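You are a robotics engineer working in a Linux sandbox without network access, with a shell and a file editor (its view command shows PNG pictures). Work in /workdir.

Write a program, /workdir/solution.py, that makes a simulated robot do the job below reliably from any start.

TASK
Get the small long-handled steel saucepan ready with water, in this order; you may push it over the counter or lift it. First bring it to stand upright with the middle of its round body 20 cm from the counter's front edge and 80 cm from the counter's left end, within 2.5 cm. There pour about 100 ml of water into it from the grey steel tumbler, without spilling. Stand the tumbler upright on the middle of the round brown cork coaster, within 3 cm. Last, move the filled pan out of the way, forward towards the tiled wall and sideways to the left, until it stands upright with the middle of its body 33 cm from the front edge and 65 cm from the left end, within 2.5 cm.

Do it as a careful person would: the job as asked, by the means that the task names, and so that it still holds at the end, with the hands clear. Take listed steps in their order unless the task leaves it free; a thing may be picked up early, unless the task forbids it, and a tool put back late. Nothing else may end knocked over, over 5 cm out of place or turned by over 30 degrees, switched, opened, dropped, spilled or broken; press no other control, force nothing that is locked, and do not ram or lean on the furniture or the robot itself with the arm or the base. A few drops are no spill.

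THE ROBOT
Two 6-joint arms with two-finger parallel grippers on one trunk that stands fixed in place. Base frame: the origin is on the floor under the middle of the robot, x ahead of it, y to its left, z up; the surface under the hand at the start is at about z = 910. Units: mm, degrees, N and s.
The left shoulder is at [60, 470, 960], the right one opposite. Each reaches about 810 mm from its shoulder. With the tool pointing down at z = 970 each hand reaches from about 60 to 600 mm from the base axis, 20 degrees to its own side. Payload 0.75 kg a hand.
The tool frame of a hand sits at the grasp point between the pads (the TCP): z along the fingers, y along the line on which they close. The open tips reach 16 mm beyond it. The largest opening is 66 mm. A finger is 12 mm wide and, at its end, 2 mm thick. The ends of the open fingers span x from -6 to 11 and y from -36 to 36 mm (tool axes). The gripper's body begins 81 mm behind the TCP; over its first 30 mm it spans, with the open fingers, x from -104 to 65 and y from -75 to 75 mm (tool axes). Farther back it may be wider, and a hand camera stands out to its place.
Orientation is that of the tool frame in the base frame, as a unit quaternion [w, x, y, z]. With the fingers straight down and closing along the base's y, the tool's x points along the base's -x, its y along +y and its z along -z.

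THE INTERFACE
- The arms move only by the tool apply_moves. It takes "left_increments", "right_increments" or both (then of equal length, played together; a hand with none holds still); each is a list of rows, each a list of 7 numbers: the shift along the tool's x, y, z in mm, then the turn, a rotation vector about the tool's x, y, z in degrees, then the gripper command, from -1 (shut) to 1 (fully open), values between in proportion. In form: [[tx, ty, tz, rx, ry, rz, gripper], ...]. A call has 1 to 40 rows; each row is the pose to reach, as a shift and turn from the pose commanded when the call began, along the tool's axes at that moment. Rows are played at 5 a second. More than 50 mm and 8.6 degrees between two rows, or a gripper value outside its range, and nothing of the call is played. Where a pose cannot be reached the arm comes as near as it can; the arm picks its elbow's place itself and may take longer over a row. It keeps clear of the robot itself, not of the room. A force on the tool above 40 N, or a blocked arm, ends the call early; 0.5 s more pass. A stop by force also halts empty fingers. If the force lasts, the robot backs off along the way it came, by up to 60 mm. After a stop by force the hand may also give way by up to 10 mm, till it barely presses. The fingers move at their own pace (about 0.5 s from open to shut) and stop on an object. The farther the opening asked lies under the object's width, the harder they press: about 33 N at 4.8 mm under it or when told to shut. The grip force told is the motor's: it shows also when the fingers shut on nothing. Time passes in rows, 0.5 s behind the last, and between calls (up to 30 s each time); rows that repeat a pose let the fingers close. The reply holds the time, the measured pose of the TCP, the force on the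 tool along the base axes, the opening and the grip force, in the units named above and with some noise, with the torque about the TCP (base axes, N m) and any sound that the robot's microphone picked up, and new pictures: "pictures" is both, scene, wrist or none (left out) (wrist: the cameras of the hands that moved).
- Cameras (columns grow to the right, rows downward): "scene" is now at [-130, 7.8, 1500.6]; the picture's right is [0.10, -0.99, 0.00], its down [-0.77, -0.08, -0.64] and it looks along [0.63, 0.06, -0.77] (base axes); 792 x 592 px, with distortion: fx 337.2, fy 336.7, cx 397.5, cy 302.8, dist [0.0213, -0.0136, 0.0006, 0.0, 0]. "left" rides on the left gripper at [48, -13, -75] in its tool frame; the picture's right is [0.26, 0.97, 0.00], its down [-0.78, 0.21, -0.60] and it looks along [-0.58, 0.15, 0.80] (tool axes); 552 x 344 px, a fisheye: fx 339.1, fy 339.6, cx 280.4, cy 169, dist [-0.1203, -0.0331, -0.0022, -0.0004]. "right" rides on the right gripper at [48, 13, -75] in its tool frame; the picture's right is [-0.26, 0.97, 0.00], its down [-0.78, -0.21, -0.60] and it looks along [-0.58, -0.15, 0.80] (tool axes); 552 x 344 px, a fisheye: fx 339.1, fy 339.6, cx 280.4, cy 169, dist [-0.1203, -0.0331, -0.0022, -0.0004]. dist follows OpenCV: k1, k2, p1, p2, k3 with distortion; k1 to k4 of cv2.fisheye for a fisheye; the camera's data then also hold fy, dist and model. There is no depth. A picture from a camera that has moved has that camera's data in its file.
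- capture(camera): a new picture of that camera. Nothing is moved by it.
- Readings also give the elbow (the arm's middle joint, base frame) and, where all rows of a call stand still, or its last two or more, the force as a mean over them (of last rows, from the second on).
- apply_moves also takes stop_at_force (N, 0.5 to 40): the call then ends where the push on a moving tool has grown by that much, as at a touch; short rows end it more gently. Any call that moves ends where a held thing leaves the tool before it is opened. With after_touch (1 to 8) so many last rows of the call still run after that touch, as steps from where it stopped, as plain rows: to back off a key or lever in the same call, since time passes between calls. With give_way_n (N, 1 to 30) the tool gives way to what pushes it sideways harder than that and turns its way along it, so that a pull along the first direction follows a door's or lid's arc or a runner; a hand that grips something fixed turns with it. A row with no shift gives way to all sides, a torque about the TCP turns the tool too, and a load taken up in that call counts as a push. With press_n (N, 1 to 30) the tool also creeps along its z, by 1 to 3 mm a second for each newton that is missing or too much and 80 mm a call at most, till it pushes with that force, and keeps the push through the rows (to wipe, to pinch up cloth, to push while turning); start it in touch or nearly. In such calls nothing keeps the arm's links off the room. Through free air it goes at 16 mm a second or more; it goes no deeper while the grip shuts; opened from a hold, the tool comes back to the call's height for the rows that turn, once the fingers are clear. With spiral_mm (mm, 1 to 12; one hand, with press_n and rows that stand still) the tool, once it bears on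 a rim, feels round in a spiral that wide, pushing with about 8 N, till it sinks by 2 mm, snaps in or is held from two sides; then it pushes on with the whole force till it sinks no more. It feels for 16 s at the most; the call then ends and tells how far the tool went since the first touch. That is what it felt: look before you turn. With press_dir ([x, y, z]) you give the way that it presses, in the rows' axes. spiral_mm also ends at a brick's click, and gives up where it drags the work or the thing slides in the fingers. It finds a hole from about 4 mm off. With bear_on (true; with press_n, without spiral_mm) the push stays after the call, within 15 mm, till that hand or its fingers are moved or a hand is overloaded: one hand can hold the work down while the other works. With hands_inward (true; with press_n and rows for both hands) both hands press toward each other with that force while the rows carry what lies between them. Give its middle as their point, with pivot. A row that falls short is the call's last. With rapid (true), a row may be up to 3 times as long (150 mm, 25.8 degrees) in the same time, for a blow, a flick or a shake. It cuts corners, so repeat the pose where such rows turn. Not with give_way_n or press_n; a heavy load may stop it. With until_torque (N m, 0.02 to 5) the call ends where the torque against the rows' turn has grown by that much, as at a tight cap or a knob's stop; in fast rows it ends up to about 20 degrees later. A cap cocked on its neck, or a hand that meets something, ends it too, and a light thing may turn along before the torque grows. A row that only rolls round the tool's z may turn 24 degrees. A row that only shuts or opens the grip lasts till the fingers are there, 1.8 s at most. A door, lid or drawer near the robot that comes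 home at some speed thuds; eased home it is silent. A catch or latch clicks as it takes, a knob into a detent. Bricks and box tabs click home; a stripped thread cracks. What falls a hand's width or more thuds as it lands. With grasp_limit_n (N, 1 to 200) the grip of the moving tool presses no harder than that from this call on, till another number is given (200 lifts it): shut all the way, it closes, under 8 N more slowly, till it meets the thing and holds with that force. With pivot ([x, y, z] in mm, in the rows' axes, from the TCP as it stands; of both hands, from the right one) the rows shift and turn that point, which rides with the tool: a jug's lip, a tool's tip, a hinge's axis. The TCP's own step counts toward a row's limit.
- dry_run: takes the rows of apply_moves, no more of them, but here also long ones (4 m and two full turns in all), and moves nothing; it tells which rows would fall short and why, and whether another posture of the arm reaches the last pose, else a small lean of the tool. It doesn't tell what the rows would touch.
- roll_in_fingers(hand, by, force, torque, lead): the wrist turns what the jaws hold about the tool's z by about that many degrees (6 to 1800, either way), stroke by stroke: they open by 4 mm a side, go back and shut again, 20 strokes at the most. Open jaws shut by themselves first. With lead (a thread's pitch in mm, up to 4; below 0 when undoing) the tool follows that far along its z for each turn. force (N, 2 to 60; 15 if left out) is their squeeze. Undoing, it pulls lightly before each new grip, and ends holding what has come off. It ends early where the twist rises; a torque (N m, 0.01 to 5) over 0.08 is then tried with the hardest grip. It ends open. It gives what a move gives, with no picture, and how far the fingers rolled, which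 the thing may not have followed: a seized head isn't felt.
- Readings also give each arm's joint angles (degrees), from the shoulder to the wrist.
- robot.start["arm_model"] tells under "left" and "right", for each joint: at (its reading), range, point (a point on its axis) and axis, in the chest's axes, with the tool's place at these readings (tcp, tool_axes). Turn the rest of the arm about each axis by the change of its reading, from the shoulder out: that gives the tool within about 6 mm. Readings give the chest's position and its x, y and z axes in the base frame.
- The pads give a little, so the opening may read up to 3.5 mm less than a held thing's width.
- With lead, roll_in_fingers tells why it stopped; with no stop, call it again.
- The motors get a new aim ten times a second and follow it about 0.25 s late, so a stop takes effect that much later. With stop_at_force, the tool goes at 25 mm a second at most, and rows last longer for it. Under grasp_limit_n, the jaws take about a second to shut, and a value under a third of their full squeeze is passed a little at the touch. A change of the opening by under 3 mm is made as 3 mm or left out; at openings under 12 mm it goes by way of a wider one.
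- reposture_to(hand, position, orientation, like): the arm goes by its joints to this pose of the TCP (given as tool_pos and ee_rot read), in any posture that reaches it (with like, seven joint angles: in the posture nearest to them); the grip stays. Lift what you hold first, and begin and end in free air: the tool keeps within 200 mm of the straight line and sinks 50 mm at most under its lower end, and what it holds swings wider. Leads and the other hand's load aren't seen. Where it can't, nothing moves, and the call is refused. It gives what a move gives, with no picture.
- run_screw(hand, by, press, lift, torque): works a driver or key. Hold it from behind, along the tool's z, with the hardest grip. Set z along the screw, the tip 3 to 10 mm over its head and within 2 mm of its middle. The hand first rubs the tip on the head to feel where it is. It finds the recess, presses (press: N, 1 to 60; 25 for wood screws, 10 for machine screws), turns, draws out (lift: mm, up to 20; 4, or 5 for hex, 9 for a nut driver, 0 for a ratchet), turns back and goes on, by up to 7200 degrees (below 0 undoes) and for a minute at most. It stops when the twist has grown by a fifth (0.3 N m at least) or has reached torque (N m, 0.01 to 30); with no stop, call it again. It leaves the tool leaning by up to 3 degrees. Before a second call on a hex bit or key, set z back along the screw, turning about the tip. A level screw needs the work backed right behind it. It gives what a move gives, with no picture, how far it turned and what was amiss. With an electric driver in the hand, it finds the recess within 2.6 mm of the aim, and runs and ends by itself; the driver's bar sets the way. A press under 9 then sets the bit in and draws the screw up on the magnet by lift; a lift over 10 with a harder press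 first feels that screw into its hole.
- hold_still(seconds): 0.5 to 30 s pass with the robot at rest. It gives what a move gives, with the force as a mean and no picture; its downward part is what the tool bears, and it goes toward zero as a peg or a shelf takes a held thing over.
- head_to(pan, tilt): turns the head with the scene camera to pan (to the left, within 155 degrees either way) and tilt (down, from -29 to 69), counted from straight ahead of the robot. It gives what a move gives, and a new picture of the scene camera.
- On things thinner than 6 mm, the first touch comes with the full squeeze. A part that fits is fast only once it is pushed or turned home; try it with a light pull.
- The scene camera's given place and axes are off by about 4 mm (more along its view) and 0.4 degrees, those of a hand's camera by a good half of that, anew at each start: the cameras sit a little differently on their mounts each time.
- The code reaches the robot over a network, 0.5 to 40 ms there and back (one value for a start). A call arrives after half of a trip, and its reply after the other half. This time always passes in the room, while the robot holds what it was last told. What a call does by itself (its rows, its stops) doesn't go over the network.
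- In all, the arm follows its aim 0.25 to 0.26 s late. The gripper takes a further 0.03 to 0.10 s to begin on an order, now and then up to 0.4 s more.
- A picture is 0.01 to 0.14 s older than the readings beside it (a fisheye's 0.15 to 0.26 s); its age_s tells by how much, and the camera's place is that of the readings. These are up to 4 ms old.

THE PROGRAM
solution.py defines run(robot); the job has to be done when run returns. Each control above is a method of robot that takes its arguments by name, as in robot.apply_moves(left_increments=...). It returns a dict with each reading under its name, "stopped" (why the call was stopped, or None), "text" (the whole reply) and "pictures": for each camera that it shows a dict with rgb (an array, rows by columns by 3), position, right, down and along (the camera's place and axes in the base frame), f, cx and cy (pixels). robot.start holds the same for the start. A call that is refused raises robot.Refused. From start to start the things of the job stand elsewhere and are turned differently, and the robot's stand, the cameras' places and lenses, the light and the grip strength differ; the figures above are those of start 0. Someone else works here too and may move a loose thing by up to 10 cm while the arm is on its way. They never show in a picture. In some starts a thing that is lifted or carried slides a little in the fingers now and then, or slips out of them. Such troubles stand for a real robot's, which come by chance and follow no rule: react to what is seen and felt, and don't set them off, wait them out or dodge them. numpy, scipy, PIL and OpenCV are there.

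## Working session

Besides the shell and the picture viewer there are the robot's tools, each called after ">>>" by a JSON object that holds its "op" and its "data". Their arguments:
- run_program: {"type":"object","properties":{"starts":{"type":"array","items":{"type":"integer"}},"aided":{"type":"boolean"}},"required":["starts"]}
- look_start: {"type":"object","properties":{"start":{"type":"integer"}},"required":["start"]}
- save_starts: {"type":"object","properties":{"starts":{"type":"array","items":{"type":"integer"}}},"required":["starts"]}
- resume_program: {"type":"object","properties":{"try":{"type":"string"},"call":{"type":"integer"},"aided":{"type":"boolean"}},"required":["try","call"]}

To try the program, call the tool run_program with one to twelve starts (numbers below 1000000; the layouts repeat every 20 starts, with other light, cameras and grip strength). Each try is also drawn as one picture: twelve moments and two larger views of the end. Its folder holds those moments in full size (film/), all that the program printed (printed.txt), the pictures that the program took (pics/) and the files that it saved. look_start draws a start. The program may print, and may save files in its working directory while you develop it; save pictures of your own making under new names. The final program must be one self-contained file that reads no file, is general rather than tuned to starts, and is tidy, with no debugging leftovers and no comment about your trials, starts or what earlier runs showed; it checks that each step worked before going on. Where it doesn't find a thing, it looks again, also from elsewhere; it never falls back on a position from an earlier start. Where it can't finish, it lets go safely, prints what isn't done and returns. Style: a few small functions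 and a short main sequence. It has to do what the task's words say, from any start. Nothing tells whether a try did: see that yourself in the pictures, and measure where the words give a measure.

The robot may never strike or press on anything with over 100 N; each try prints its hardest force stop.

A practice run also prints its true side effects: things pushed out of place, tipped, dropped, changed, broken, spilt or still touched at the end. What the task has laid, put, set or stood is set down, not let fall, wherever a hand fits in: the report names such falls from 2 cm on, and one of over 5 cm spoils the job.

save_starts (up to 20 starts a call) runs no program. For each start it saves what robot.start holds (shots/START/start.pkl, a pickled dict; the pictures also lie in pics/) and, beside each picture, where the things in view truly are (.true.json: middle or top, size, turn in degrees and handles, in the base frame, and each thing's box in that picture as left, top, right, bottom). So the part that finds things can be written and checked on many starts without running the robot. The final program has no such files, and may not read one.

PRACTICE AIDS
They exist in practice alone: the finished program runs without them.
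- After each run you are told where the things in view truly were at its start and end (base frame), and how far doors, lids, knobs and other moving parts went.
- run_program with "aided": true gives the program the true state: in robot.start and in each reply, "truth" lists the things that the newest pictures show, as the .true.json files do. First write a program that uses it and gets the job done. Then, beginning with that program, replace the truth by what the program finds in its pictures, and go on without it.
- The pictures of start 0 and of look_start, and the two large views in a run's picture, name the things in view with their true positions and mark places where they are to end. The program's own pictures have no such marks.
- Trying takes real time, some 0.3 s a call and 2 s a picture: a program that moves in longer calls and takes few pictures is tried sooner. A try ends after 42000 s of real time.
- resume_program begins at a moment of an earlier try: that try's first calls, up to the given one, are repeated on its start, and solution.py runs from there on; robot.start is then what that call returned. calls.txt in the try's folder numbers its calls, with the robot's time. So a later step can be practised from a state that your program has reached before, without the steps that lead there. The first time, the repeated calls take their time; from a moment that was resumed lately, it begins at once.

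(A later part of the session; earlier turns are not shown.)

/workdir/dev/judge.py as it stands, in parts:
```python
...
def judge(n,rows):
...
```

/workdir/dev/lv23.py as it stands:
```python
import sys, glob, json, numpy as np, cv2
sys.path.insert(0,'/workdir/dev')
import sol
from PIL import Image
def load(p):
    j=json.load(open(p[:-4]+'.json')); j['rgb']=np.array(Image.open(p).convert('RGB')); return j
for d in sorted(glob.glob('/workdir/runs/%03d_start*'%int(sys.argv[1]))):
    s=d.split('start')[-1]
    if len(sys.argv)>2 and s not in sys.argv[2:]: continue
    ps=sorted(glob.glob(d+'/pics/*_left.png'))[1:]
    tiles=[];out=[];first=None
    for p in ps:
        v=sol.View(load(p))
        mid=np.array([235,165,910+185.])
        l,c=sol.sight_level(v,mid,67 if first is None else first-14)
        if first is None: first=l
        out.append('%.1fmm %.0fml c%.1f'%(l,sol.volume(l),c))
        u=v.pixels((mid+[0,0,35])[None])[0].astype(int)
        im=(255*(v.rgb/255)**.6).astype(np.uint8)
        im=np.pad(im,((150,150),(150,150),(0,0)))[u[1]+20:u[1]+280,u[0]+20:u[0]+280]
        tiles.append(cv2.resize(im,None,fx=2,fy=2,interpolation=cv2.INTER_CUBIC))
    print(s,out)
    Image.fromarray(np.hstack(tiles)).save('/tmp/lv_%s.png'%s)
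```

>>> {"op": "run_program", "data": {"starts": [3000,3022,3043,3066,3088,3109,3130,3151,3164,3198,3207,3233], "aided": false}}

```text
start 3000: the program ran to its end; ended at 264 s after 143 calls; force stops 0; side effects: none; picture: runs/027_start3000/film.png
truly, at the start (base frame, mm): milk pan middle [444.0, 203.0, 959.0], turned 90.0 degrees; granite counter top [670.0, -100.0, 910.0], turned -90.0 degrees; steel tumbler middle [436.0, -160.0, 957.0], turned -61.0 degrees; coaster middle [595.0, -35.0, 913.0], turned -2.0 degrees
truly, at the end (base frame, mm): milk pan middle [545.0, 237.0, 959.0], turned 152.0 degrees; granite counter top [670.0, -100.0, 910.0], turned -90.0 degrees; steel tumbler middle [606.0, -36.0, 963.0], turned -64.0 degrees; coaster middle [595.0, -35.0, 913.0], turned -2.0 degrees; kitchen scale tare button middle [578.0, 359.0, 929.0], slid to -0.0 (shut 0.0, open 2.0)
truly, parts that move: kitchen scale tare button slides from 0 (shut) to 2 (open) mm: -0 at the start, -0 to -0 on the way, -0 at the end; kettle switch turns from 0 (shut) to 14 (open) degrees: 0 at the start, 0 to 0 on the way, 0 at the end; grinder dial turns from 0 (shut) to 144 (open) degrees: 0 at the start, 0 to 0 on the way, 0 at the end; narrow unit drawer slides from 0 (shut) to 475 (open) mm: 0 at the start, 0 to 0 on the way, 0 at the end; top drawer slides from 0 (shut) to 475 (open) mm: 0 at the start, 0 to 0 on the way, 0 at the end; kettle lid turns from 0 (shut) to 82 (open) degrees: -0 at the start, -0 to -0 on the way, -0 at the end; induction plate heat dial turns from 210 (shut) to 0 (open) degrees: 210 at the start, 210 to 210 on the way, 210 at the end; second drawer slides from 0 (shut) to 475 (open) mm: 0 at the start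, 0 to 0 on the way, 0 at the end
Done, with 100 ml in the pan.

start 3022: the program ran to its end; ended at 261 s after 141 calls; force stops 0; side effects: none; picture: runs/027_start3022/film.png
truly, at the start (base frame, mm): milk pan middle [372.0, 292.0, 959.0], turned 90.0 degrees; granite counter top [620.0, -150.0, 910.0], turned -90.0 degrees; steel tumbler middle [358.0, -249.0, 957.0], turned 127.0 degrees; coaster middle [640.0, -165.0, 913.0], turned 99.0 degrees; teaspoon middle [605.0, -455.0, 918.0], turned 6.0 degrees; kitchen scale tare button middle [528.0, 309.0, 929.0], slid to -0.0 (shut 0.0, open 2.0)
truly, at the end (base frame, mm): milk pan middle [498.0, 191.0, 959.0], turned 146.0 degrees; granite counter top [620.0, -150.0, 910.0], turned -90.0 degrees; steel tumbler middle [646.0, -164.0, 963.0], turned 120.0 degrees; coaster middle [640.0, -165.0, 913.0], turned 99.0 degrees; kitchen scale tare button middle [528.0, 309.0, 929.0], slid to -0.0 (shut 0.0, open 2.0); mortar middle [590.0, 610.0, 955.0], turned -90.0 degrees; kitchen scale middle [610.0, 370.0, 919.0], turned -86.0 degrees; top drawer middle [472.0, 490.0, 779.0], slid to 0.0 (shut 0.0, open 475.0)
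truly, parts that move: kitchen scale tare button slides from 0 (shut) to 2 (open) mm: -0 at the start, -0 to -0 on the way, -0 at the end; top drawer slides from 0 (shut) to 475 (open) mm: 0 at the start, 0 to 0 on the way, 0 at the end; right counter cupboard door turns from 0 (shut) to 108 (open) degrees: 0 at the start, 0 to 0 on the way, 0 at the end; kettle switch turns from 0 (shut) to 14 (open) degrees: 0 at the start, 0 to 0 on the way, 0 at the end; second drawer slides from 0 (shut) to 475 (open) mm: 0 at the start, 0 to 0 on the way, 0 at the end; grinder dial turns from 0 (shut) to 144 (open) degrees: 0 at the start, 0 to 0 on the way, 0 at the end; kettle lid turns from 0 (shut) to 82 (open) degrees: -0 at the start, -0 to -0 on the way, -0 at the end
Done, with 96 ml in the pan.

start 3043: the program ran to its end; ended at 259 s after 139 calls; force stops 0; side effects: none; picture: runs/027_start3043/film.png
truly, at the start (base frame, mm): milk pan middle [363.0, 160.0, 959.0], turned 90.0 degrees; granite counter top [620.0, -150.0, 910.0], turned -90.0 degrees; steel tumbler middle [380.0, -168.0, 957.0], turned -67.0 degrees; coaster middle [623.0, -189.0, 913.0], turned 119.0 degrees; teaspoon middle [605.0, -455.0, 918.0], turned 6.0 degrees; kitchen scale tare button middle [528.0, 309.0, 929.0], slid to -0.0 (shut 0.0, open 2.0)
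truly, at the end (base frame, mm): milk pan middle [498.0, 195.0, 959.0], turned 143.0 degrees; granite counter top [620.0, -150.0, 910.0], turned -90.0 degrees; steel tumbler middle [629.0, -188.0, 963.0], turned -86.0 degrees; coaster middle [623.0, -189.0, 913.0], turned 119.0 degrees; kitchen scale tare button middle [528.0, 309.0, 929.0], slid to -0.0 (shut 0.0, open 2.0); mortar middle [590.0, 610.0, 955.0], turned -90.0 degrees; kitchen scale middle [610.0, 370.0, 919.0], turned -86.0 degrees; top drawer middle [472.0, 490.0, 779.0], slid to 0.0 (shut 0.0, open 475.0)
truly, parts that move: kitchen scale tare button slides from 0 (shut) to 2 (open) mm: -0 at the start, -0 to -0 on the way, -0 at the end; top drawer slides from 0 (shut) to 475 (open) mm: 0 at the start, 0 to 0 on the way, 0 at the end; kettle switch turns from 0 (shut) to 14 (open) degrees: 0 at the start, 0 to 0 on the way, 0 at the end; grinder dial turns from 0 (shut) to 144 (open) degrees: 0 at the start, 0 to 0 on the way, 0 at the end; kettle lid turns from 0 (shut) to 82 (open) degrees: -0 at the start, -0 to -0 on the way, -0 at the end; second drawer slides from 0 (shut) to 475 (open) mm: 0 at the start, 0 to 0 on the way, 0 at the end
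Done, with 93 ml in the pan.

start 3066: the program ran to its end; ended at 280 s after 147 calls; force stops 0; side effects: none; picture: runs/027_start3066/film.png
truly, at the start (base frame, mm): milk pan middle [430.0, 194.0, 959.0], turned 90.0 degrees; granite counter top [670.0, -200.0, 910.0], turned -90.0 degrees; steel tumbler middle [387.0, -247.0, 957.0], turned 158.0 degrees; coaster middle [716.0, -258.0, 913.0], turned -153.0 degrees; mortar middle [640.0, 560.0, 955.0], turned -90.0 degrees; kitchen scale tare button middle [578.0, 259.0, 929.0], slid to -0.0 (shut 0.0, open 2.0)
truly, at the end (base frame, mm): milk pan middle [545.0, 148.0, 959.0], turned 145.0 degrees; granite counter top [670.0, -200.0, 910.0], turned -90.0 degrees; steel tumbler middle [720.0, -257.0, 963.0], turned 143.0 degrees; coaster middle [716.0, -258.0, 913.0], turned -153.0 degrees; mortar middle [640.0, 560.0, 955.0], turned -90.0 degrees
truly, parts that move: kitchen scale tare button slides from 0 (shut) to 2 (open) mm: -0 at the start, -0 to -0 on the way, -0 at the end; kettle switch turns from 0 (shut) to 14 (open) degrees: 0 at the start, 0 to 0 on the way, 0 at the end; top drawer slides from 0 (shut) to 475 (open) mm: 0 at the start, 0 to 0 on the way, 0 at the end; grinder dial turns from 0 (shut) to 144 (open) degrees: 0 at the start, 0 to 0 on the way, 0 at the end; second drawer slides from 0 (shut) to 475 (open) mm: 0 at the start, 0 to 0 on the way, 0 at the end; kettle lid turns from 0 (shut) to 82 (open) degrees: -0 at the start, -0 to -0 on the way, -0 at the end
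Trouble: the pan has moved
Done, with 96 ml in the pan.

start 3088: the program ran to its end; ended at 265 s after 142 calls; force stops 0; side effects: none; picture: runs/027_start3088/film.png
truly, at the start (base frame, mm): milk pan middle [389.0, 220.0, 959.0], turned 90.0 degrees; granite counter top [620.0, -150.0, 910.0], turned -90.0 degrees; steel tumbler middle [458.0, -72.0, 957.0], turned -48.0 degrees; coaster middle [565.0, -240.0, 913.0], turned -146.0 degrees; kitchen scale tare button middle [528.0, 309.0, 929.0], slid to -0.0 (shut 0.0, open 2.0)
truly, at the end (base frame, mm): milk pan middle [497.0, 200.0, 959.0], turned 147.0 degrees; granite counter top [620.0, -150.0, 910.0], turned -90.0 degrees; steel tumbler middle [563.0, -235.0, 963.0], turned -62.0 degrees; coaster middle [565.0, -240.0, 913.0], turned -146.0 degrees; kitchen scale tare button middle [528.0, 309.0, 929.0], slid to -0.0 (shut 0.0, open 2.0); mortar middle [590.0, 610.0, 955.0], turned -90.0 degrees; kitchen scale middle [610.0, 370.0, 919.0], turned -86.0 degrees; top drawer middle [472.0, 490.0, 779.0], slid to 0.0 (shut 0.0, open 475.0)
truly, parts that move: kitchen scale tare button slides from 0 (shut) to 2 (open) mm: -0 at the start, -0 to -0 on the way, -0 at the end; top drawer slides from 0 (shut) to 475 (open) mm: 0 at the start, 0 to 0 on the way, 0 at the end; kettle switch turns from 0 (shut) to 14 (open) degrees: 0 at the start, 0 to 0 on the way, 0 at the end; grinder dial turns from 0 (shut) to 144 (open) degrees: 0 at the start, 0 to 0 on the way, 0 at the end; kettle lid turns from 0 (shut) to 82 (open) degrees: -0 at the start, -0 to -0 on the way, -0 at the end; second drawer slides from 0 (shut) to 475 (open) mm: 0 at the start, 0 to 0 on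 the way, 0 at the end
Done, with 103 ml in the pan.

start 3109: the program ran to its end; ended at 277 s after 148 calls; force stops 0; side effects: none; picture: runs/027_start3109/film.png
truly, at the start (base frame, mm): milk pan middle [347.0, 181.0, 959.0], turned 90.0 degrees; granite counter top [620.0, -250.0, 910.0], turned -90.0 degrees; steel tumbler middle [437.0, -335.0, 957.0], turned 70.0 degrees; coaster middle [618.0, -225.0, 913.0], turned 167.0 degrees; mortar middle [590.0, 510.0, 955.0], turned -90.0 degrees; kitchen scale tare button middle [528.0, 209.0, 929.0], slid to -0.0 (shut 0.0, open 2.0); pestle middle [610.0, 625.0, 929.0], turned -2.0 degrees; top drawer middle [472.0, 390.0, 779.0], slid to 0.0 (shut 0.0, open 475.0)
truly, at the end (base frame, mm): milk pan middle [505.0, 95.0, 959.0], turned 139.0 degrees; granite counter top [620.0, -250.0, 910.0], turned -90.0 degrees; steel tumbler middle [624.0, -227.0, 963.0], turned 75.0 degrees; coaster middle [618.0, -225.0, 913.0], turned 167.0 degrees; mortar middle [590.0, 510.0, 955.0], turned -90.0 degrees; kitchen scale tare button middle [528.0, 209.0, 929.0], slid to -0.0 (shut 0.0, open 2.0)
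truly, parts that move: kitchen scale tare button slides from 0 (shut) to 2 (open) mm: -0 at the start, -0 to -0 on the way, -0 at the end; top drawer slides from 0 (shut) to 475 (open) mm: 0 at the start, 0 to 0 on the way, 0 at the end; kettle switch turns from 0 (shut) to 14 (open) degrees: 0 at the start, 0 to 0 on the way, 0 at the end; grinder dial turns from 0 (shut) to 144 (open) degrees: 0 at the start, 0 to 0 on the way, 0 at the end; kettle lid turns from 0 (shut) to 82 (open) degrees: -0 at the start, -0 to -0 on the way, -0 at the end; second drawer slides from 0 (shut) to 475 (open) mm: 0 at the start, 0 to 0 on the way, 0 at the end
Trouble: the pan has moved
Done, with 99 ml in the pan.

start 3130: the program ran to its end; ended at 265 s after 142 calls; force stops 0; side effects: none; picture: runs/027_start3130/film.png
truly, at the start (base frame, mm): milk pan middle [345.0, 213.0, 959.0], turned 90.0 degrees; granite counter top [670.0, -200.0, 910.0], turned -90.0 degrees; steel tumbler middle [495.0, -350.0, 957.0], turned 103.0 degrees; coaster middle [505.0, -237.0, 913.0], turned -86.0 degrees; mortar middle [640.0, 560.0, 955.0], turned -90.0 degrees; kitchen scale tare button middle [578.0, 259.0, 929.0], slid to -0.0 (shut 0.0, open 2.0)
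truly, at the end (base frame, mm): milk pan middle [544.0, 146.0, 959.0], turned 144.0 degrees; granite counter top [670.0, -200.0, 910.0], turned -90.0 degrees; steel tumbler middle [511.0, -235.0, 963.0], turned 113.0 degrees; coaster middle [505.0, -237.0, 913.0], turned -86.0 degrees; mortar middle [640.0, 560.0, 955.0], turned -90.0 degrees
truly, parts that move: kitchen scale tare button slides from 0 (shut) to 2 (open) mm: -0 at the start, -0 to -0 on the way, -0 at the end; kettle switch turns from 0 (shut) to 14 (open) degrees: 0 at the start, 0 to 0 on the way, 0 at the end; top drawer slides from 0 (shut) to 475 (open) mm: 0 at the start, 0 to 0 on the way, 0 at the end; second drawer slides from 0 (shut) to 475 (open) mm: 0 at the start, 0 to 0 on the way, 0 at the end; grinder dial turns from 0 (shut) to 144 (open) degrees: 0 at the start, 0 to 0 on the way, 0 at the end; kettle lid turns from 0 (shut) to 82 (open) degrees: -0 at the start, -0 to -0 on the way, -0 at the end
Done, with 101 ml in the pan.

start 3151: the program ran to its end; ended at 301 s after 160 calls; force stops 0; side effects: none; picture: runs/027_start3151/film.png
truly, at the start (base frame, mm): milk pan middle [308.0, 189.0, 959.0], turned 90.0 degrees; granite counter top [620.0, -250.0, 910.0], turned -90.0 degrees; steel tumbler middle [404.0, -365.0, 957.0], turned 105.0 degrees; coaster middle [639.0, -232.0, 913.0], turned -100.0 degrees; mortar middle [590.0, 510.0, 955.0], turned -90.0 degrees; kitchen scale tare button middle [528.0, 209.0, 929.0], slid to -0.0 (shut 0.0, open 2.0); pestle middle [610.0, 625.0, 929.0], turned -2.0 degrees; top drawer middle [472.0, 390.0, 779.0], slid to 0.0 (shut 0.0, open 475.0)
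truly, at the end (base frame, mm): milk pan middle [500.0, 98.0, 959.0], turned 141.0 degrees; granite counter top [620.0, -250.0, 910.0], turned -90.0 degrees; steel tumbler middle [651.0, -225.0, 963.0], turned 113.0 degrees; coaster middle [639.0, -232.0, 913.0], turned -100.0 degrees; mortar middle [590.0, 510.0, 955.0], turned -90.0 degrees
truly, parts that move: kitchen scale tare button slides from 0 (shut) to 2 (open) mm: -0 at the start, -0 to -0 on the way, -0 at the end; top drawer slides from 0 (shut) to 475 (open) mm: 0 at the start, 0 to 0 on the way, 0 at the end; kettle switch turns from 0 (shut) to 14 (open) degrees: 0 at the start, 0 to 0 on the way, 0 at the end; second drawer slides from 0 (shut) to 475 (open) mm: 0 at the start, 0 to 0 on the way, 0 at the end; grinder dial turns from 0 (shut) to 144 (open) degrees: 0 at the start, 0 to 0 on the way, 0 at the end; kettle lid turns from 0 (shut) to 82 (open) degrees: -0 at the start, -0 to -0 on the way, -0 at the end
Done, with 99 ml in the pan.

start 3164: the program ran to its end; ended at 276 s after 152 calls; force stops 0; side effects: none; picture: runs/027_start3164/film.png
truly, at the start (base frame, mm): milk pan middle [331.0, 230.0, 959.0], turned 90.0 degrees; granite counter top [620.0, -50.0, 910.0], turned -90.0 degrees; steel tumbler middle [409.0, -177.0, 957.0], turned 141.0 degrees; coaster middle [664.0, -121.0, 913.0], turned 99.0 degrees; kitchen scale tare button middle [528.0, 409.0, 929.0], slid to -0.0 (shut 0.0, open 2.0); teaspoon middle [605.0, -355.0, 918.0], turned 6.0 degrees; tea strainer middle [635.0, -520.0, 934.0], turned -2.0 degrees
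truly, at the end (base frame, mm): milk pan middle [495.0, 277.0, 959.0], turned 156.0 degrees; granite counter top [620.0, -50.0, 910.0], turned -90.0 degrees; steel tumbler middle [672.0, -124.0, 963.0], turned 120.0 degrees; coaster middle [664.0, -121.0, 913.0], turned 99.0 degrees; kitchen scale tare button middle [528.0, 409.0, 929.0], slid to -0.0 (shut 0.0, open 2.0); kitchen scale middle [610.0, 470.0, 919.0], turned -86.0 degrees
truly, parts that move: kitchen scale tare button slides from 0 (shut) to 2 (open) mm: -0 at the start, -0 to -0 on the way, -0 at the end; kettle switch turns from 0 (shut) to 14 (open) degrees: 0 at the start, 0 to 0 on the way, 0 at the end; right counter cupboard door turns from 0 (shut) to 108 (open) degrees: 0 at the start, 0 to 0 on the way, 0 at the end; induction plate heat dial turns from 210 (shut) to 0 (open) degrees: 210 at the start, 210 to 210 on the way, 210 at the end; narrow unit drawer slides from 0 (shut) to 475 (open) mm: 0 at the start, 0 to 0 on the way, 0 at the end; grinder dial turns from 0 (shut) to 144 (open) degrees: 0 at the start, 0 to 0 on the way, 0 at the end; top drawer slides from 0 (shut) to 475 (open) mm: 0 at the start, 0 to 0 on the way, 0 at the end; kettle lid turns from 0 (shut) to 82 (open) degrees: -0 at the start, -0 to -0 on the way, -0 at the end
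Done, with 94 ml in the pan.

start 3198: the program ran to its end; ended at 263 s after 139 calls; force stops 0; side effects: none; picture: runs/027_start3198/film.png
truly, at the start (base frame, mm): milk pan middle [424.0, 447.0, 959.0], turned 90.0 degrees; granite counter top [670.0, 0.0, 910.0], turned -90.0 degrees; steel tumbler middle [567.0, -136.0, 957.0], turned 135.0 degrees; coaster middle [555.0, 6.0, 913.0], turned -88.0 degrees
truly, at the end (base frame, mm): milk pan middle [541.0, 320.0, 959.0], turned 161.0 degrees; granite counter top [670.0, 0.0, 910.0], turned -90.0 degrees; steel tumbler middle [556.0, 6.0, 963.0], turned 144.0 degrees; coaster middle [555.0, 6.0, 913.0], turned -88.0 degrees; kitchen scale tare button middle [578.0, 459.0, 929.0], slid to -0.0 (shut 0.0, open 2.0)
truly, parts that move: kitchen scale tare button slides from 0 (shut) to 2 (open) mm: -0 at the start, -0 to -0 on the way, -0 at the end; kettle switch turns from 0 (shut) to 14 (open) degrees: 0 at the start, 0 to 0 on the way, 0 at the end; grinder dial turns from 0 (shut) to 144 (open) degrees: 0 at the start, 0 to 0 on the way, 0 at the end; kettle lid turns from 0 (shut) to 82 (open) degrees: -0 at the start, -0 to -0 on the way, -0 at the end; narrow unit drawer slides from 0 (shut) to 475 (open) mm: 0 at the start, 0 to 0 on the way, 0 at the end; induction plate heat dial turns from 210 (shut) to 0 (open) degrees: 210 at the start, 210 to 210 on the way, 210 at the end; top drawer slides from 0 (shut) to 475 (open) mm: 0 at the start, 0 to 0 on the way, 0 at the end; second drawer slides from 0 (shut) to 475 (open) mm: 0 at the start, 0 to 0 on the way, 0 at the end
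Done, with 102 ml in the pan.

start 3207: the program ran to its end; ended at 251 s after 137 calls; force stops 0; side effects: none; picture: runs/027_start3207/film.png
truly, at the start (base frame, mm): milk pan middle [432.0, 365.0, 959.0], turned 90.0 degrees; granite counter top [670.0, 0.0, 910.0], turned -90.0 degrees; steel tumbler middle [505.0, -160.0, 957.0], turned 30.0 degrees; coaster middle [634.0, -130.0, 913.0], turned -167.0 degrees
truly, at the end (base frame, mm): milk pan middle [538.0, 329.0, 959.0], turned 160.0 degrees; granite counter top [670.0, 0.0, 910.0], turned -90.0 degrees; steel tumbler middle [643.0, -133.0, 963.0], turned 18.0 degrees; coaster middle [634.0, -130.0, 913.0], turned -167.0 degrees; kitchen scale tare button middle [578.0, 459.0, 929.0], slid to -0.0 (shut 0.0, open 2.0)
truly, parts that move: kitchen scale tare button slides from 0 (shut) to 2 (open) mm: -0 at the start, -0 to -0 on the way, -0 at the end; kettle switch turns from 0 (shut) to 14 (open) degrees: 0 at the start, 0 to 0 on the way, 0 at the end; kettle lid turns from 0 (shut) to 82 (open) degrees: -0 at the start, -0 to -0 on the way, -0 at the end; induction plate heat dial turns from 210 (shut) to 0 (open) degrees: 210 at the start, 210 to 210 on the way, 210 at the end; narrow unit drawer slides from 0 (shut) to 475 (open) mm: 0 at the start, 0 to 0 on the way, 0 at the end; top drawer slides from 0 (shut) to 475 (open) mm: 0 at the start, 0 to 0 on the way, 0 at the end; grinder dial turns from 0 (shut) to 144 (open) degrees: 0 at the start, 0 to 0 on the way, 0 at the end; second drawer slides from 0 (shut) to 475 (open) mm: 0 at the start, 0 to 0 on the way, 0 at the end
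Done, with 97 ml in the pan.

start 3233: the program ran to its end; ended at 352 s after 184 calls; force stops 0; side effects: none; picture: runs/027_start3233/film.png
truly, at the start (base frame, mm): milk pan middle [440.0, 95.0, 959.0], turned 90.0 degrees; granite counter top [720.0, -250.0, 910.0], turned -90.0 degrees; steel tumbler middle [426.0, -209.0, 957.0], turned -157.0 degrees; coaster middle [760.0, -234.0, 913.0], turned -36.0 degrees
truly, at the end (base frame, mm): milk pan middle [603.0, 85.0, 959.0], turned 148.0 degrees; granite counter top [720.0, -250.0, 910.0], turned -90.0 degrees; steel tumbler middle [771.0, -232.0, 963.0], turned 179.0 degrees; coaster middle [760.0, -234.0, 913.0], turned -36.0 degrees
truly, parts that move: kettle switch turns from 0 (shut) to 14 (open) degrees: 0 at the start, 0 to 0 on the way, 0 at the end; grinder dial turns from 0 (shut) to 144 (open) degrees: 0 at the start, 0 to 0 on the way, 0 at the end; top drawer slides from 0 (shut) to 475 (open) mm: 0 at the start, 0 to 0 on the way, 0 at the end; second drawer slides from 0 (shut) to 475 (open) mm: 0 at the start, 0 to 0 on the way, 0 at the end; kitchen scale tare button slides from 0 (shut) to 2 (open) mm: -0 at the start, -0 to -0 on the way, -0 at the end; kettle lid turns from 0 (shut) to 82 (open) degrees: -0 at the start, -0 to -0 on the way, -0 at the end
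Trouble: the tumbler has slid in the fingers
Done, with 98 ml in the pan.
```

```bash
cd /workdir && cat > dev/judge27.py <<'E'
from judge import judge
judge(27,{
3000:((545,237,152),(670,-100),(606,-36),(595,-35)),
3022:((498,191,146),(620,-150),(646,-164),(640,-165)),
3043:((498,195,143),(620,-150),(629,-188),(623,-189)),
3066:((545,148,145),(670,-200),(720,-257),(716,-258)),
3088:((497,200,147),(620,-150),(563,-235),(565,-240)),
3109:((505,95,139),(620,-250),(624,-227),(618,-225)),
3130:((544,146,144),(670,-200),(511,-235),(505,-237)),
3151:((500,98,141),(620,-250),(651,-225),(639,-232)),
3164:((495,277,156),(620,-50),(672,-124),(664,-121)),
3198:((541,320,161),(670,0),(556,6),(555,6)),
3207:((538,329,160),(670,0),(643,-133),(634,-130)),
3233:((603,85,148),(720,-250),(771,-232),(760,-234)),
})
E
python dev/judge27.py; python dev/lv23.py 27; cmp solution.py runs/027_start3233/solution.py && echo "final file = tested file"
```

```text
3000 pan at pour  2 | pan at end  1 | tumbler 11
3022 pan at pour  4 | pan at end  4 | tumbler  6
3043 pan at pour  2 | pan at end  5 | tumbler  6
3066 pan at pour  3 | pan at end  6 | tumbler  4
3088 pan at pour  8 | pan at end  7 | tumbler  5
3109 pan at pour  6 | pan at end  6 | tumbler  6
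3130 pan at pour  5 | pan at end  7 | tumbler  6
3151 pan at pour  4 | pan at end  4 | tumbler 14
3164 pan at pour  5 | pan at end  6 | tumbler  9
3198 pan at pour  3 | pan at end  7 | tumbler  1
3207 pan at pour  4 | pan at end  3 | tumbler  9
3233 pan at pour  6 | pan at end  8 | tumbler 11
3000 ['60.3mm 153ml c2.0', '30.9mm 71ml c1.9', '24.2mm 54ml c1.9']
3022 ['54.6mm 137ml c2.0', '23.3mm 52ml c1.8', '18.9mm 40ml c1.9']
3043 ['57.3mm 145ml c1.4', '26.1mm 59ml c1.4', '23.1mm 51ml c1.4']
3066 ['57.1mm 144ml c1.4', '28.5mm 64ml c1.5', '21.9mm 48ml c1.5']
3088 ['59.6mm 152ml c1.7', '40.0mm 95ml c1.8', '22.4mm 49ml c1.8']
3109 ['60.6mm 155ml c1.9', '32.1mm 74ml c2.0', '25.3mm 56ml c2.0']
3130 ['53.3mm 133ml c1.6', '21.7mm 47ml c1.8', '15.5mm 32ml c1.7']
3151 ['57.4mm 145ml c2.0', '32.6mm 75ml c1.9', '21.2mm 46ml c1.9']
3164 ['59.2mm 150ml c1.7', '29.3mm 66ml c1.7', '25.5mm 57ml c1.7']
3198 ['56.4mm 142ml c1.7', '32.0mm 74ml c1.9', '18.8mm 40ml c1.8']
3207 ['60.2mm 153ml c1.5', '29.3mm 67ml c1.5', '25.5mm 57ml c1.6']
3233 ['57.9mm 147ml c1.4', '29.4mm 67ml c1.5', '22.2mm 48ml c1.5']
final file = tested file
```

View /workdir/runs/027_start3151/film.png

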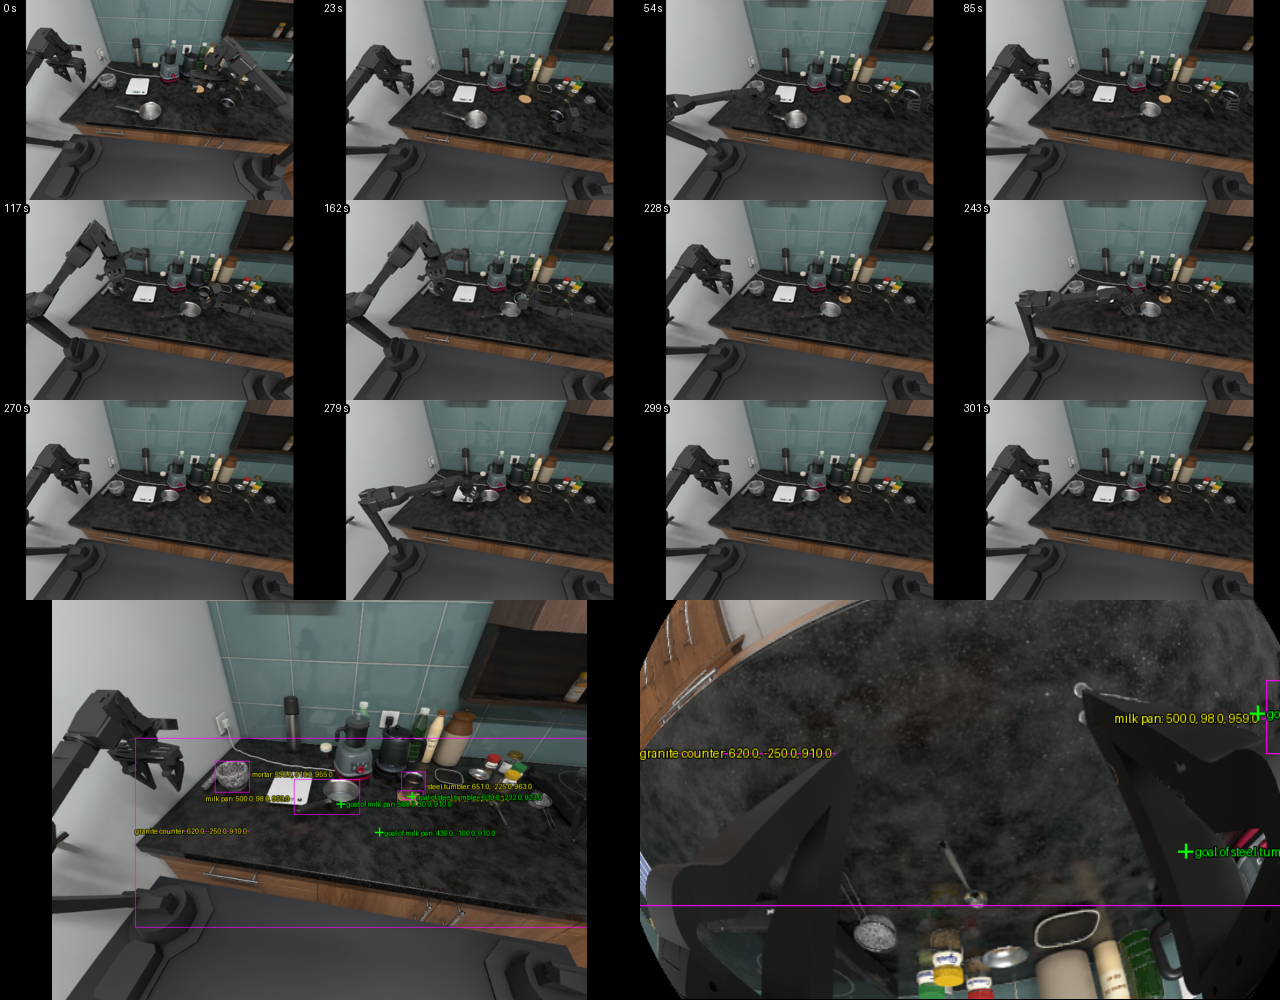

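>>> {"op": "run_program", "data": {"starts": [4001,4025,4052,4074,4095,4116,4137,4159], "aided": false}}

```text
start 4001: the program ran to its end; ended at 248 s after 134 calls; force stops 0; side effects: none; picture: runs/028_start4001/film.png
truly, at the start (base frame, mm): milk pan middle [371.0, 202.0, 959.0], turned 90.0 degrees; granite counter top [620.0, -50.0, 910.0], turned -90.0 degrees; steel tumbler middle [393.0, -10.0, 957.0], turned 166.0 degrees; coaster middle [579.0, -166.0, 913.0], turned -28.0 degrees; teaspoon middle [605.0, -355.0, 918.0], turned 6.0 degrees; tea strainer middle [635.0, -520.0, 934.0], turned -2.0 degrees
truly, at the end (base frame, mm): milk pan middle [492.0, 290.0, 959.0], turned 154.0 degrees; granite counter top [620.0, -50.0, 910.0], turned -90.0 degrees; steel tumbler middle [592.0, -165.0, 963.0], turned 127.0 degrees; coaster middle [579.0, -166.0, 913.0], turned -28.0 degrees; kitchen scale tare button middle [528.0, 409.0, 929.0], slid to -0.0 (shut 0.0, open 2.0); kitchen scale middle [610.0, 470.0, 919.0], turned -86.0 degrees
truly, parts that move: kitchen scale tare button slides from 0 (shut) to 2 (open) mm: -0 at the start, -0 to -0 on the way, -0 at the end; kettle switch turns from 0 (shut) to 14 (open) degrees: 0 at the start, 0 to 0 on the way, 0 at the end; grinder dial turns from 0 (shut) to 144 (open) degrees: 0 at the start, 0 to 0 on the way, 0 at the end; kettle lid turns from 0 (shut) to 82 (open) degrees: -0 at the start, -0 to -0 on the way, -0 at the end; narrow unit drawer slides from 0 (shut) to 475 (open) mm: 0 at the start, 0 to 0 on the way, 0 at the end; induction plate heat dial turns from 210 (shut) to 0 (open) degrees: 210 at the start, 210 to 210 on the way, 210 at the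 end; top drawer slides from 0 (shut) to 475 (open) mm: 0 at the start, 0 to 0 on the way, 0 at the end; second drawer slides from 0 (shut) to 475 (open) mm: 0 at the start, 0 to 0 on the way, 0 at the end
Done, with 98 ml in the pan.

start 4025: the program ran to its end; ended at 251 s after 133 calls; force stops 0; side effects: none; picture: runs/028_start4025/film.png
truly, at the start (base frame, mm): milk pan middle [550.0, 170.0, 959.0], turned 90.0 degrees; granite counter top [670.0, -100.0, 910.0], turned -90.0 degrees; steel tumbler middle [486.0, -269.0, 957.0], turned -37.0 degrees; coaster middle [716.0, -111.0, 913.0], turned 75.0 degrees; mortar middle [640.0, 660.0, 955.0], turned -90.0 degrees
truly, at the end (base frame, mm): milk pan middle [545.0, 239.0, 959.0], turned 152.0 degrees; granite counter top [670.0, -100.0, 910.0], turned -90.0 degrees; steel tumbler middle [720.0, -118.0, 963.0], turned -42.0 degrees; coaster middle [716.0, -111.0, 913.0], turned 75.0 degrees; kitchen scale tare button middle [578.0, 359.0, 929.0], slid to -0.0 (shut 0.0, open 2.0)
truly, parts that move: kitchen scale tare button slides from 0 (shut) to 2 (open) mm: -0 at the start, -0 to -0 on the way, -0 at the end; kettle switch turns from 0 (shut) to 14 (open) degrees: 0 at the start, 0 to 0 on the way, 0 at the end; narrow unit drawer slides from 0 (shut) to 475 (open) mm: 0 at the start, 0 to 0 on the way, 0 at the end; grinder dial turns from 0 (shut) to 144 (open) degrees: 0 at the start, 0 to 0 on the way, 0 at the end; top drawer slides from 0 (shut) to 475 (open) mm: 0 at the start, 0 to 0 on the way, 0 at the end; kettle lid turns from 0 (shut) to 82 (open) degrees: -0 at the start, -0 to -0 on the way, -0 at the end; induction plate heat dial turns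 from 210 (shut) to 0 (open) degrees: 210 at the start, 210 to 210 on the way, 210 at the end; second drawer slides from 0 (shut) to 475 (open) mm: 0 at the start, 0 to 0 on the way, 0 at the end
Done, with 96 ml in the pan.

start 4052: the program ran to its end; ended at 261 s after 141 calls; force stops 0; side effects: none; picture: runs/028_start4052/film.png
truly, at the start (base frame, mm): milk pan middle [299.0, 255.0, 959.0], turned 90.0 degrees; granite counter top [620.0, -150.0, 910.0], turned -90.0 degrees; steel tumbler middle [490.0, -239.0, 957.0], turned 81.0 degrees; coaster middle [635.0, -244.0, 913.0], turned 166.0 degrees; kitchen scale tare button middle [528.0, 309.0, 929.0], slid to -0.0 (shut 0.0, open 2.0)
truly, at the end (base frame, mm): milk pan middle [500.0, 193.0, 959.0], turned 146.0 degrees; granite counter top [620.0, -150.0, 910.0], turned -90.0 degrees; steel tumbler middle [648.0, -247.0, 963.0], turned 72.0 degrees; coaster middle [635.0, -244.0, 913.0], turned 166.0 degrees; kitchen scale tare button middle [528.0, 309.0, 929.0], slid to -0.0 (shut 0.0, open 2.0); mortar middle [590.0, 610.0, 955.0], turned -90.0 degrees; kitchen scale middle [610.0, 370.0, 919.0], turned -86.0 degrees; top drawer middle [472.0, 490.0, 779.0], slid to 0.0 (shut 0.0, open 475.0)
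truly, parts that move: kitchen scale tare button slides from 0 (shut) to 2 (open) mm: -0 at the start, -0 to -0 on the way, -0 at the end; top drawer slides from 0 (shut) to 475 (open) mm: 0 at the start, 0 to 0 on the way, 0 at the end; kettle switch turns from 0 (shut) to 14 (open) degrees: 0 at the start, 0 to 0 on the way, 0 at the end; grinder dial turns from 0 (shut) to 144 (open) degrees: 0 at the start, 0 to 0 on the way, 0 at the end; kettle lid turns from 0 (shut) to 82 (open) degrees: -0 at the start, -0 to -0 on the way, -0 at the end; second drawer slides from 0 (shut) to 475 (open) mm: 0 at the start, 0 to 0 on the way, 0 at the end
Done, with 100 ml in the pan.

start 4074: the program ran to its end; ended at 310 s after 168 calls; force stops 0; side effects: none; picture: runs/028_start4074/film.png
truly, at the start (base frame, mm): milk pan middle [385.0, 142.0, 959.0], turned 90.0 degrees; granite counter top [620.0, -250.0, 910.0], turned -90.0 degrees; steel tumbler middle [445.0, -251.0, 957.0], turned -111.0 degrees; coaster middle [636.0, -248.0, 913.0], turned -60.0 degrees; mortar middle [590.0, 510.0, 955.0], turned -90.0 degrees; kitchen scale tare button middle [528.0, 209.0, 929.0], slid to -0.0 (shut 0.0, open 2.0); pestle middle [610.0, 625.0, 929.0], turned -2.0 degrees; top drawer middle [472.0, 390.0, 779.0], slid to 0.0 (shut 0.0, open 475.0)
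truly, at the end (base frame, mm): milk pan middle [507.0, 95.0, 959.0], turned 140.0 degrees; granite counter top [620.0, -250.0, 910.0], turned -90.0 degrees; steel tumbler middle [644.0, -250.0, 963.0], turned -120.0 degrees; coaster middle [636.0, -248.0, 913.0], turned -60.0 degrees; mortar middle [590.0, 510.0, 955.0], turned -90.0 degrees
truly, parts that move: kitchen scale tare button slides from 0 (shut) to 2 (open) mm: -0 at the start, -0 to -0 on the way, -0 at the end; top drawer slides from 0 (shut) to 475 (open) mm: 0 at the start, 0 to 0 on the way, 0 at the end; kettle switch turns from 0 (shut) to 14 (open) degrees: 0 at the start, 0 to 0 on the way, 0 at the end; grinder dial turns from 0 (shut) to 144 (open) degrees: 0 at the start, 0 to 0 on the way, 0 at the end; kettle lid turns from 0 (shut) to 82 (open) degrees: -0 at the start, -0 to -0 on the way, -0 at the end; second drawer slides from 0 (shut) to 475 (open) mm: 0 at the start, 0 to 0 on the way, 0 at the end
Trouble: the tumbler has slid in the fingers
Done, with 106 ml in the pan.

start 4095: the program ran to its end; ended at 256 s after 135 calls; force stops 0; side effects: none; picture: runs/028_start4095/film.png
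truly, at the start (base frame, mm): milk pan middle [408.0, 307.0, 959.0], turned 90.0 degrees; granite counter top [620.0, -100.0, 910.0], turned -90.0 degrees; steel tumbler middle [316.0, -100.0, 957.0], turned -37.0 degrees; coaster middle [573.0, -20.0, 913.0], turned 157.0 degrees; kitchen scale tare button middle [528.0, 359.0, 929.0], slid to -0.0 (shut 0.0, open 2.0); teaspoon middle [605.0, -405.0, 918.0], turned 6.0 degrees; tea strainer middle [635.0, -570.0, 934.0], turned -2.0 degrees
truly, at the end (base frame, mm): milk pan middle [493.0, 240.0, 959.0], turned 147.0 degrees; granite counter top [620.0, -100.0, 910.0], turned -90.0 degrees; steel tumbler middle [581.0, -20.0, 963.0], turned -52.0 degrees; coaster middle [573.0, -20.0, 913.0], turned 157.0 degrees; kitchen scale tare button middle [528.0, 359.0, 929.0], slid to -0.0 (shut 0.0, open 2.0); kitchen scale middle [610.0, 420.0, 919.0], turned -86.0 degrees; mortar middle [590.0, 660.0, 955.0], turned -90.0 degrees
truly, parts that move: kitchen scale tare button slides from 0 (shut) to 2 (open) mm: -0 at the start, -0 to -0 on the way, -0 at the end; top drawer slides from 0 (shut) to 475 (open) mm: 0 at the start, 0 to 0 on the way, 0 at the end; kettle switch turns from 0 (shut) to 14 (open) degrees: 0 at the start, 0 to 0 on the way, 0 at the end; grinder dial turns from 0 (shut) to 144 (open) degrees: 0 at the start, 0 to 0 on the way, 0 at the end; narrow unit drawer slides from 0 (shut) to 475 (open) mm: 0 at the start, 0 to 0 on the way, 0 at the end; induction plate heat dial turns from 210 (shut) to 0 (open) degrees: 210 at the start, 210 to 210 on the way, 210 at the end; second drawer slides from 0 (shut) to 475 (open) mm: 0 at the start, 0 to 0 on the way, 0 at the end; kettle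 lid turns from 0 (shut) to 82 (open) degrees: -0 at the start, -0 to -0 on the way, -0 at the end
Done, with 103 ml in the pan.

start 4116: the program ran to its end; ended at 262 s after 141 calls; force stops 0; side effects: none; picture: runs/028_start4116/film.png
truly, at the start (base frame, mm): milk pan middle [308.0, 167.0, 959.0], turned 90.0 degrees; granite counter top [620.0, -250.0, 910.0], turned -90.0 degrees; steel tumbler middle [406.0, -225.0, 957.0], turned 85.0 degrees; coaster middle [612.0, -389.0, 913.0], turned 159.0 degrees; mortar middle [590.0, 510.0, 955.0], turned -90.0 degrees; kitchen scale tare button middle [528.0, 209.0, 929.0], slid to -0.0 (shut 0.0, open 2.0); pestle middle [610.0, 625.0, 929.0], turned -2.0 degrees; top drawer middle [472.0, 390.0, 779.0], slid to 0.0 (shut 0.0, open 475.0)
truly, at the end (base frame, mm): milk pan middle [509.0, 95.0, 959.0], turned 139.0 degrees; granite counter top [620.0, -250.0, 910.0], turned -90.0 degrees; steel tumbler middle [621.0, -392.0, 963.0], turned 59.0 degrees; coaster middle [612.0, -389.0, 913.0], turned 159.0 degrees; mortar middle [590.0, 510.0, 955.0], turned -90.0 degrees; kitchen scale tare button middle [528.0, 209.0, 929.0], slid to -0.0 (shut 0.0, open 2.0)
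truly, parts that move: kitchen scale tare button slides from 0 (shut) to 2 (open) mm: -0 at the start, -0 to -0 on the way, -0 at the end; top drawer slides from 0 (shut) to 475 (open) mm: 0 at the start, 0 to 0 on the way, 0 at the end; kettle switch turns from 0 (shut) to 14 (open) degrees: 0 at the start, 0 to 0 on the way, 0 at the end; grinder dial turns from 0 (shut) to 144 (open) degrees: 0 at the start, 0 to 0 on the way, 0 at the end; kettle lid turns from 0 (shut) to 82 (open) degrees: -0 at the start, -0 to -0 on the way, -0 at the end; second drawer slides from 0 (shut) to 475 (open) mm: 0 at the start, 0 to 0 on the way, 0 at the end
Done, with 101 ml in the pan.

start 4137: the program ran to its end; ended at 334 s after 179 calls; force stops 0; side effects: none; picture: runs/028_start4137/film.png
truly, at the start (base frame, mm): milk pan middle [358.0, 253.0, 959.0], turned 90.0 degrees; granite counter top [620.0, 0.0, 910.0], turned -90.0 degrees; steel tumbler middle [352.0, 8.0, 957.0], turned -176.0 degrees; coaster middle [652.0, -100.0, 913.0], turned -8.0 degrees; tea strainer middle [635.0, -470.0, 934.0], turned -2.0 degrees; kitchen scale tare button middle [528.0, 459.0, 929.0], slid to -0.0 (shut 0.0, open 2.0); teaspoon middle [605.0, -305.0, 918.0], turned 6.0 degrees
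truly, at the end (base frame, mm): milk pan middle [488.0, 329.0, 959.0], turned 160.0 degrees; granite counter top [620.0, 0.0, 910.0], turned -90.0 degrees; steel tumbler middle [656.0, -98.0, 963.0], turned 151.0 degrees; coaster middle [652.0, -100.0, 913.0], turned -8.0 degrees; kitchen scale tare button middle [528.0, 459.0, 929.0], slid to -0.0 (shut 0.0, open 2.0); kitchen scale middle [610.0, 520.0, 919.0], turned -86.0 degrees
truly, parts that move: kitchen scale tare button slides from 0 (shut) to 2 (open) mm: -0 at the start, -0 to -0 on the way, -0 at the end; kettle switch turns from 0 (shut) to 14 (open) degrees: 0 at the start, 0 to 0 on the way, 0 at the end; grinder dial turns from 0 (shut) to 144 (open) degrees: 0 at the start, 0 to 0 on the way, 0 at the end; narrow unit drawer slides from 0 (shut) to 475 (open) mm: 0 at the start, 0 to 0 on the way, 0 at the end; induction plate heat dial turns from 210 (shut) to 0 (open) degrees: 210 at the start, 210 to 210 on the way, 210 at the end; top drawer slides from 0 (shut) to 475 (open) mm: 0 at the start, 0 to 0 on the way, 0 at the end; kettle lid turns from 0 (shut) to 82 (open) degrees: -0 at the start, -0 to -0 on the way, -0 at the end
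Trouble: the pan has moved
Trouble: the tumbler has slid in the fingers
Done, with 103 ml in the pan.

start 4159: the program ran to its end; ended at 366 s after 186 calls; force stops 0; side effects: none; picture: runs/028_start4159/film.png
truly, at the start (base frame, mm): milk pan middle [450.0, 162.0, 959.0], turned 90.0 degrees; granite counter top [720.0, -250.0, 910.0], turned -90.0 degrees; steel tumbler middle [509.0, -277.0, 957.0], turned -14.0 degrees; coaster middle [705.0, -291.0, 913.0], turned -125.0 degrees
truly, at the end (base frame, mm): milk pan middle [600.0, 93.0, 959.0], turned 144.0 degrees; granite counter top [720.0, -250.0, 910.0], turned -90.0 degrees; steel tumbler middle [709.0, -287.0, 963.0], turned -20.0 degrees; coaster middle [705.0, -291.0, 913.0], turned -125.0 degrees
truly, parts that move: kettle switch turns from 0 (shut) to 14 (open) degrees: 0 at the start, 0 to 0 on the way, 0 at the end; grinder dial turns from 0 (shut) to 144 (open) degrees: 0 at the start, 0 to 0 on the way, 0 at the end; kettle lid turns from 0 (shut) to 82 (open) degrees: -0 at the start, -0 to -0 on the way, -0 at the end; kitchen scale tare button slides from 0 (shut) to 2 (open) mm: -0 at the start, -0 to -0 on the way, -0 at the end; top drawer slides from 0 (shut) to 475 (open) mm: 0 at the start, 0 to 0 on the way, 0 at the end; second drawer slides from 0 (shut) to 475 (open) mm: 0 at the start, 0 to 0 on the way, 0 at the end
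Trouble: the tumbler has slid in the fingers
Done, with 105 ml in the pan.
```

```bash
cd /workdir && cat > dev/judge28.py <<'E'
from judge import judge
judge(28,{
4001:((492,290,154),(620,-50),(592,-165),(579,-166)),
4025:((545,239,152),(670,-100),(720,-118),(716,-111)),
4052:((500,193,146),(620,-150),(648,-247),(635,-244)),
4074:((507,95,140),(620,-250),(644,-250),(636,-248)),
4095:((493,240,147),(620,-100),(581,-20),(573,-20)),
4116:((509,95,139),(620,-250),(621,-392),(612,-389)),
4137:((488,329,160),(620,0),(656,-98),(652,-100)),
4159:((600,93,144),(720,-250),(709,-287),(705,-291)),
})
E
python dev/judge28.py; cmp solution.py runs/028_start4159/solution.py && echo "final file = tested file"; cat runs/02[78]_*/printed.txt | grep Trouble | sort | uniq -c
```

```text
4001 pan at pour  5 | pan at end  5 | tumbler 13
4025 pan at pour  5 | pan at end  2 | tumbler  8
4052 pan at pour  3 | pan at end  1 | tumbler 13
4074 pan at pour  9 | pan at end  6 | tumbler  8
4095 pan at pour  2 | pan at end  7 | tumbler  8
4116 pan at pour  6 | pan at end  7 | tumbler  9
4137 pan at pour  4 | pan at end  3 | tumbler  4
4159 pan at pour  3 | pan at end  4 | tumbler  6
final file = tested file
      3 Trouble: the pan has moved
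      4 Trouble: the tumbler has slid in the fingers
```

View /workdir/runs/028_start4137/film.png

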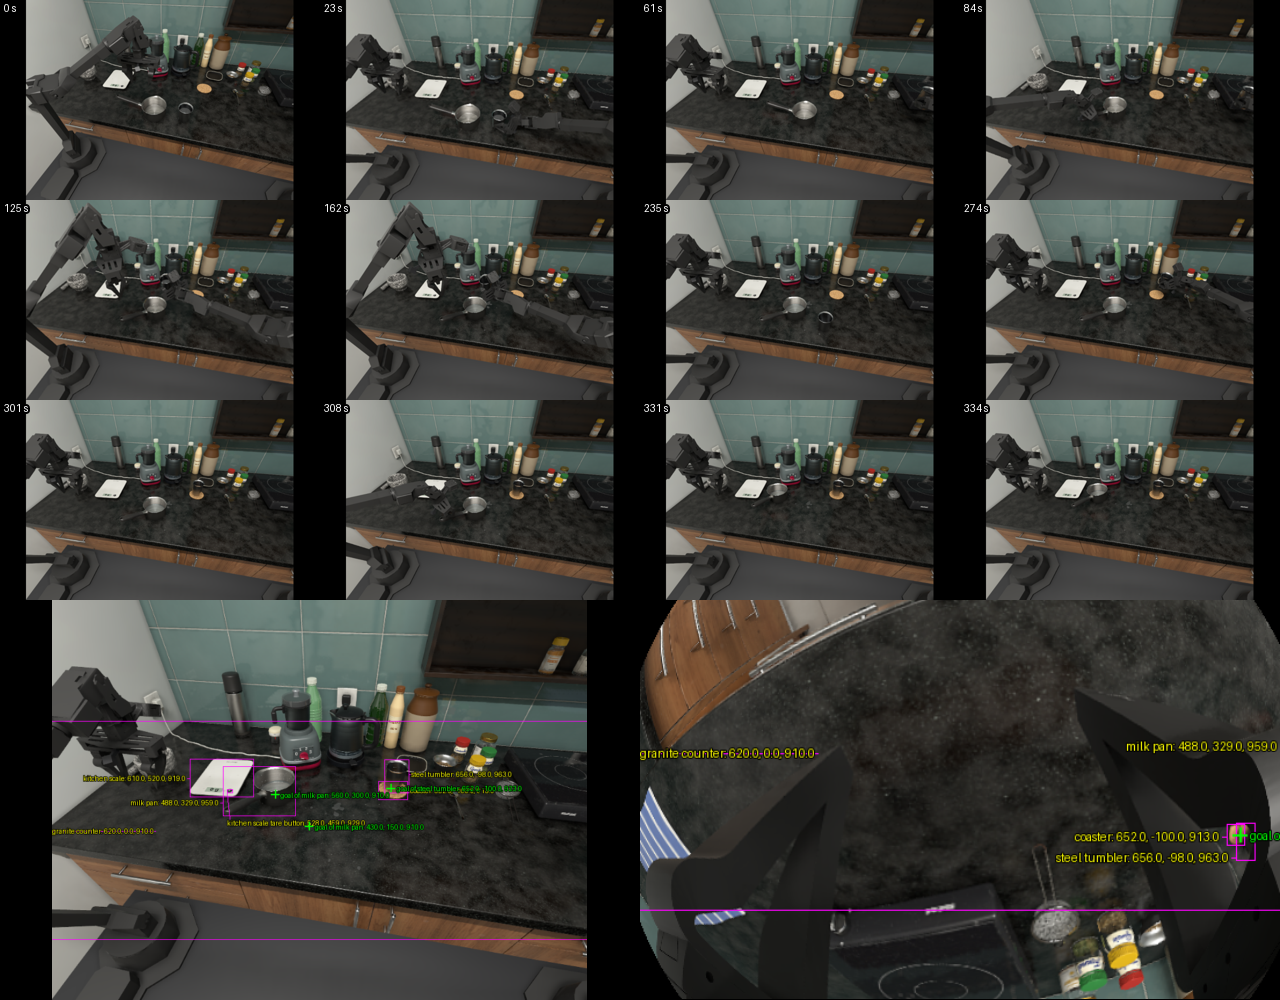

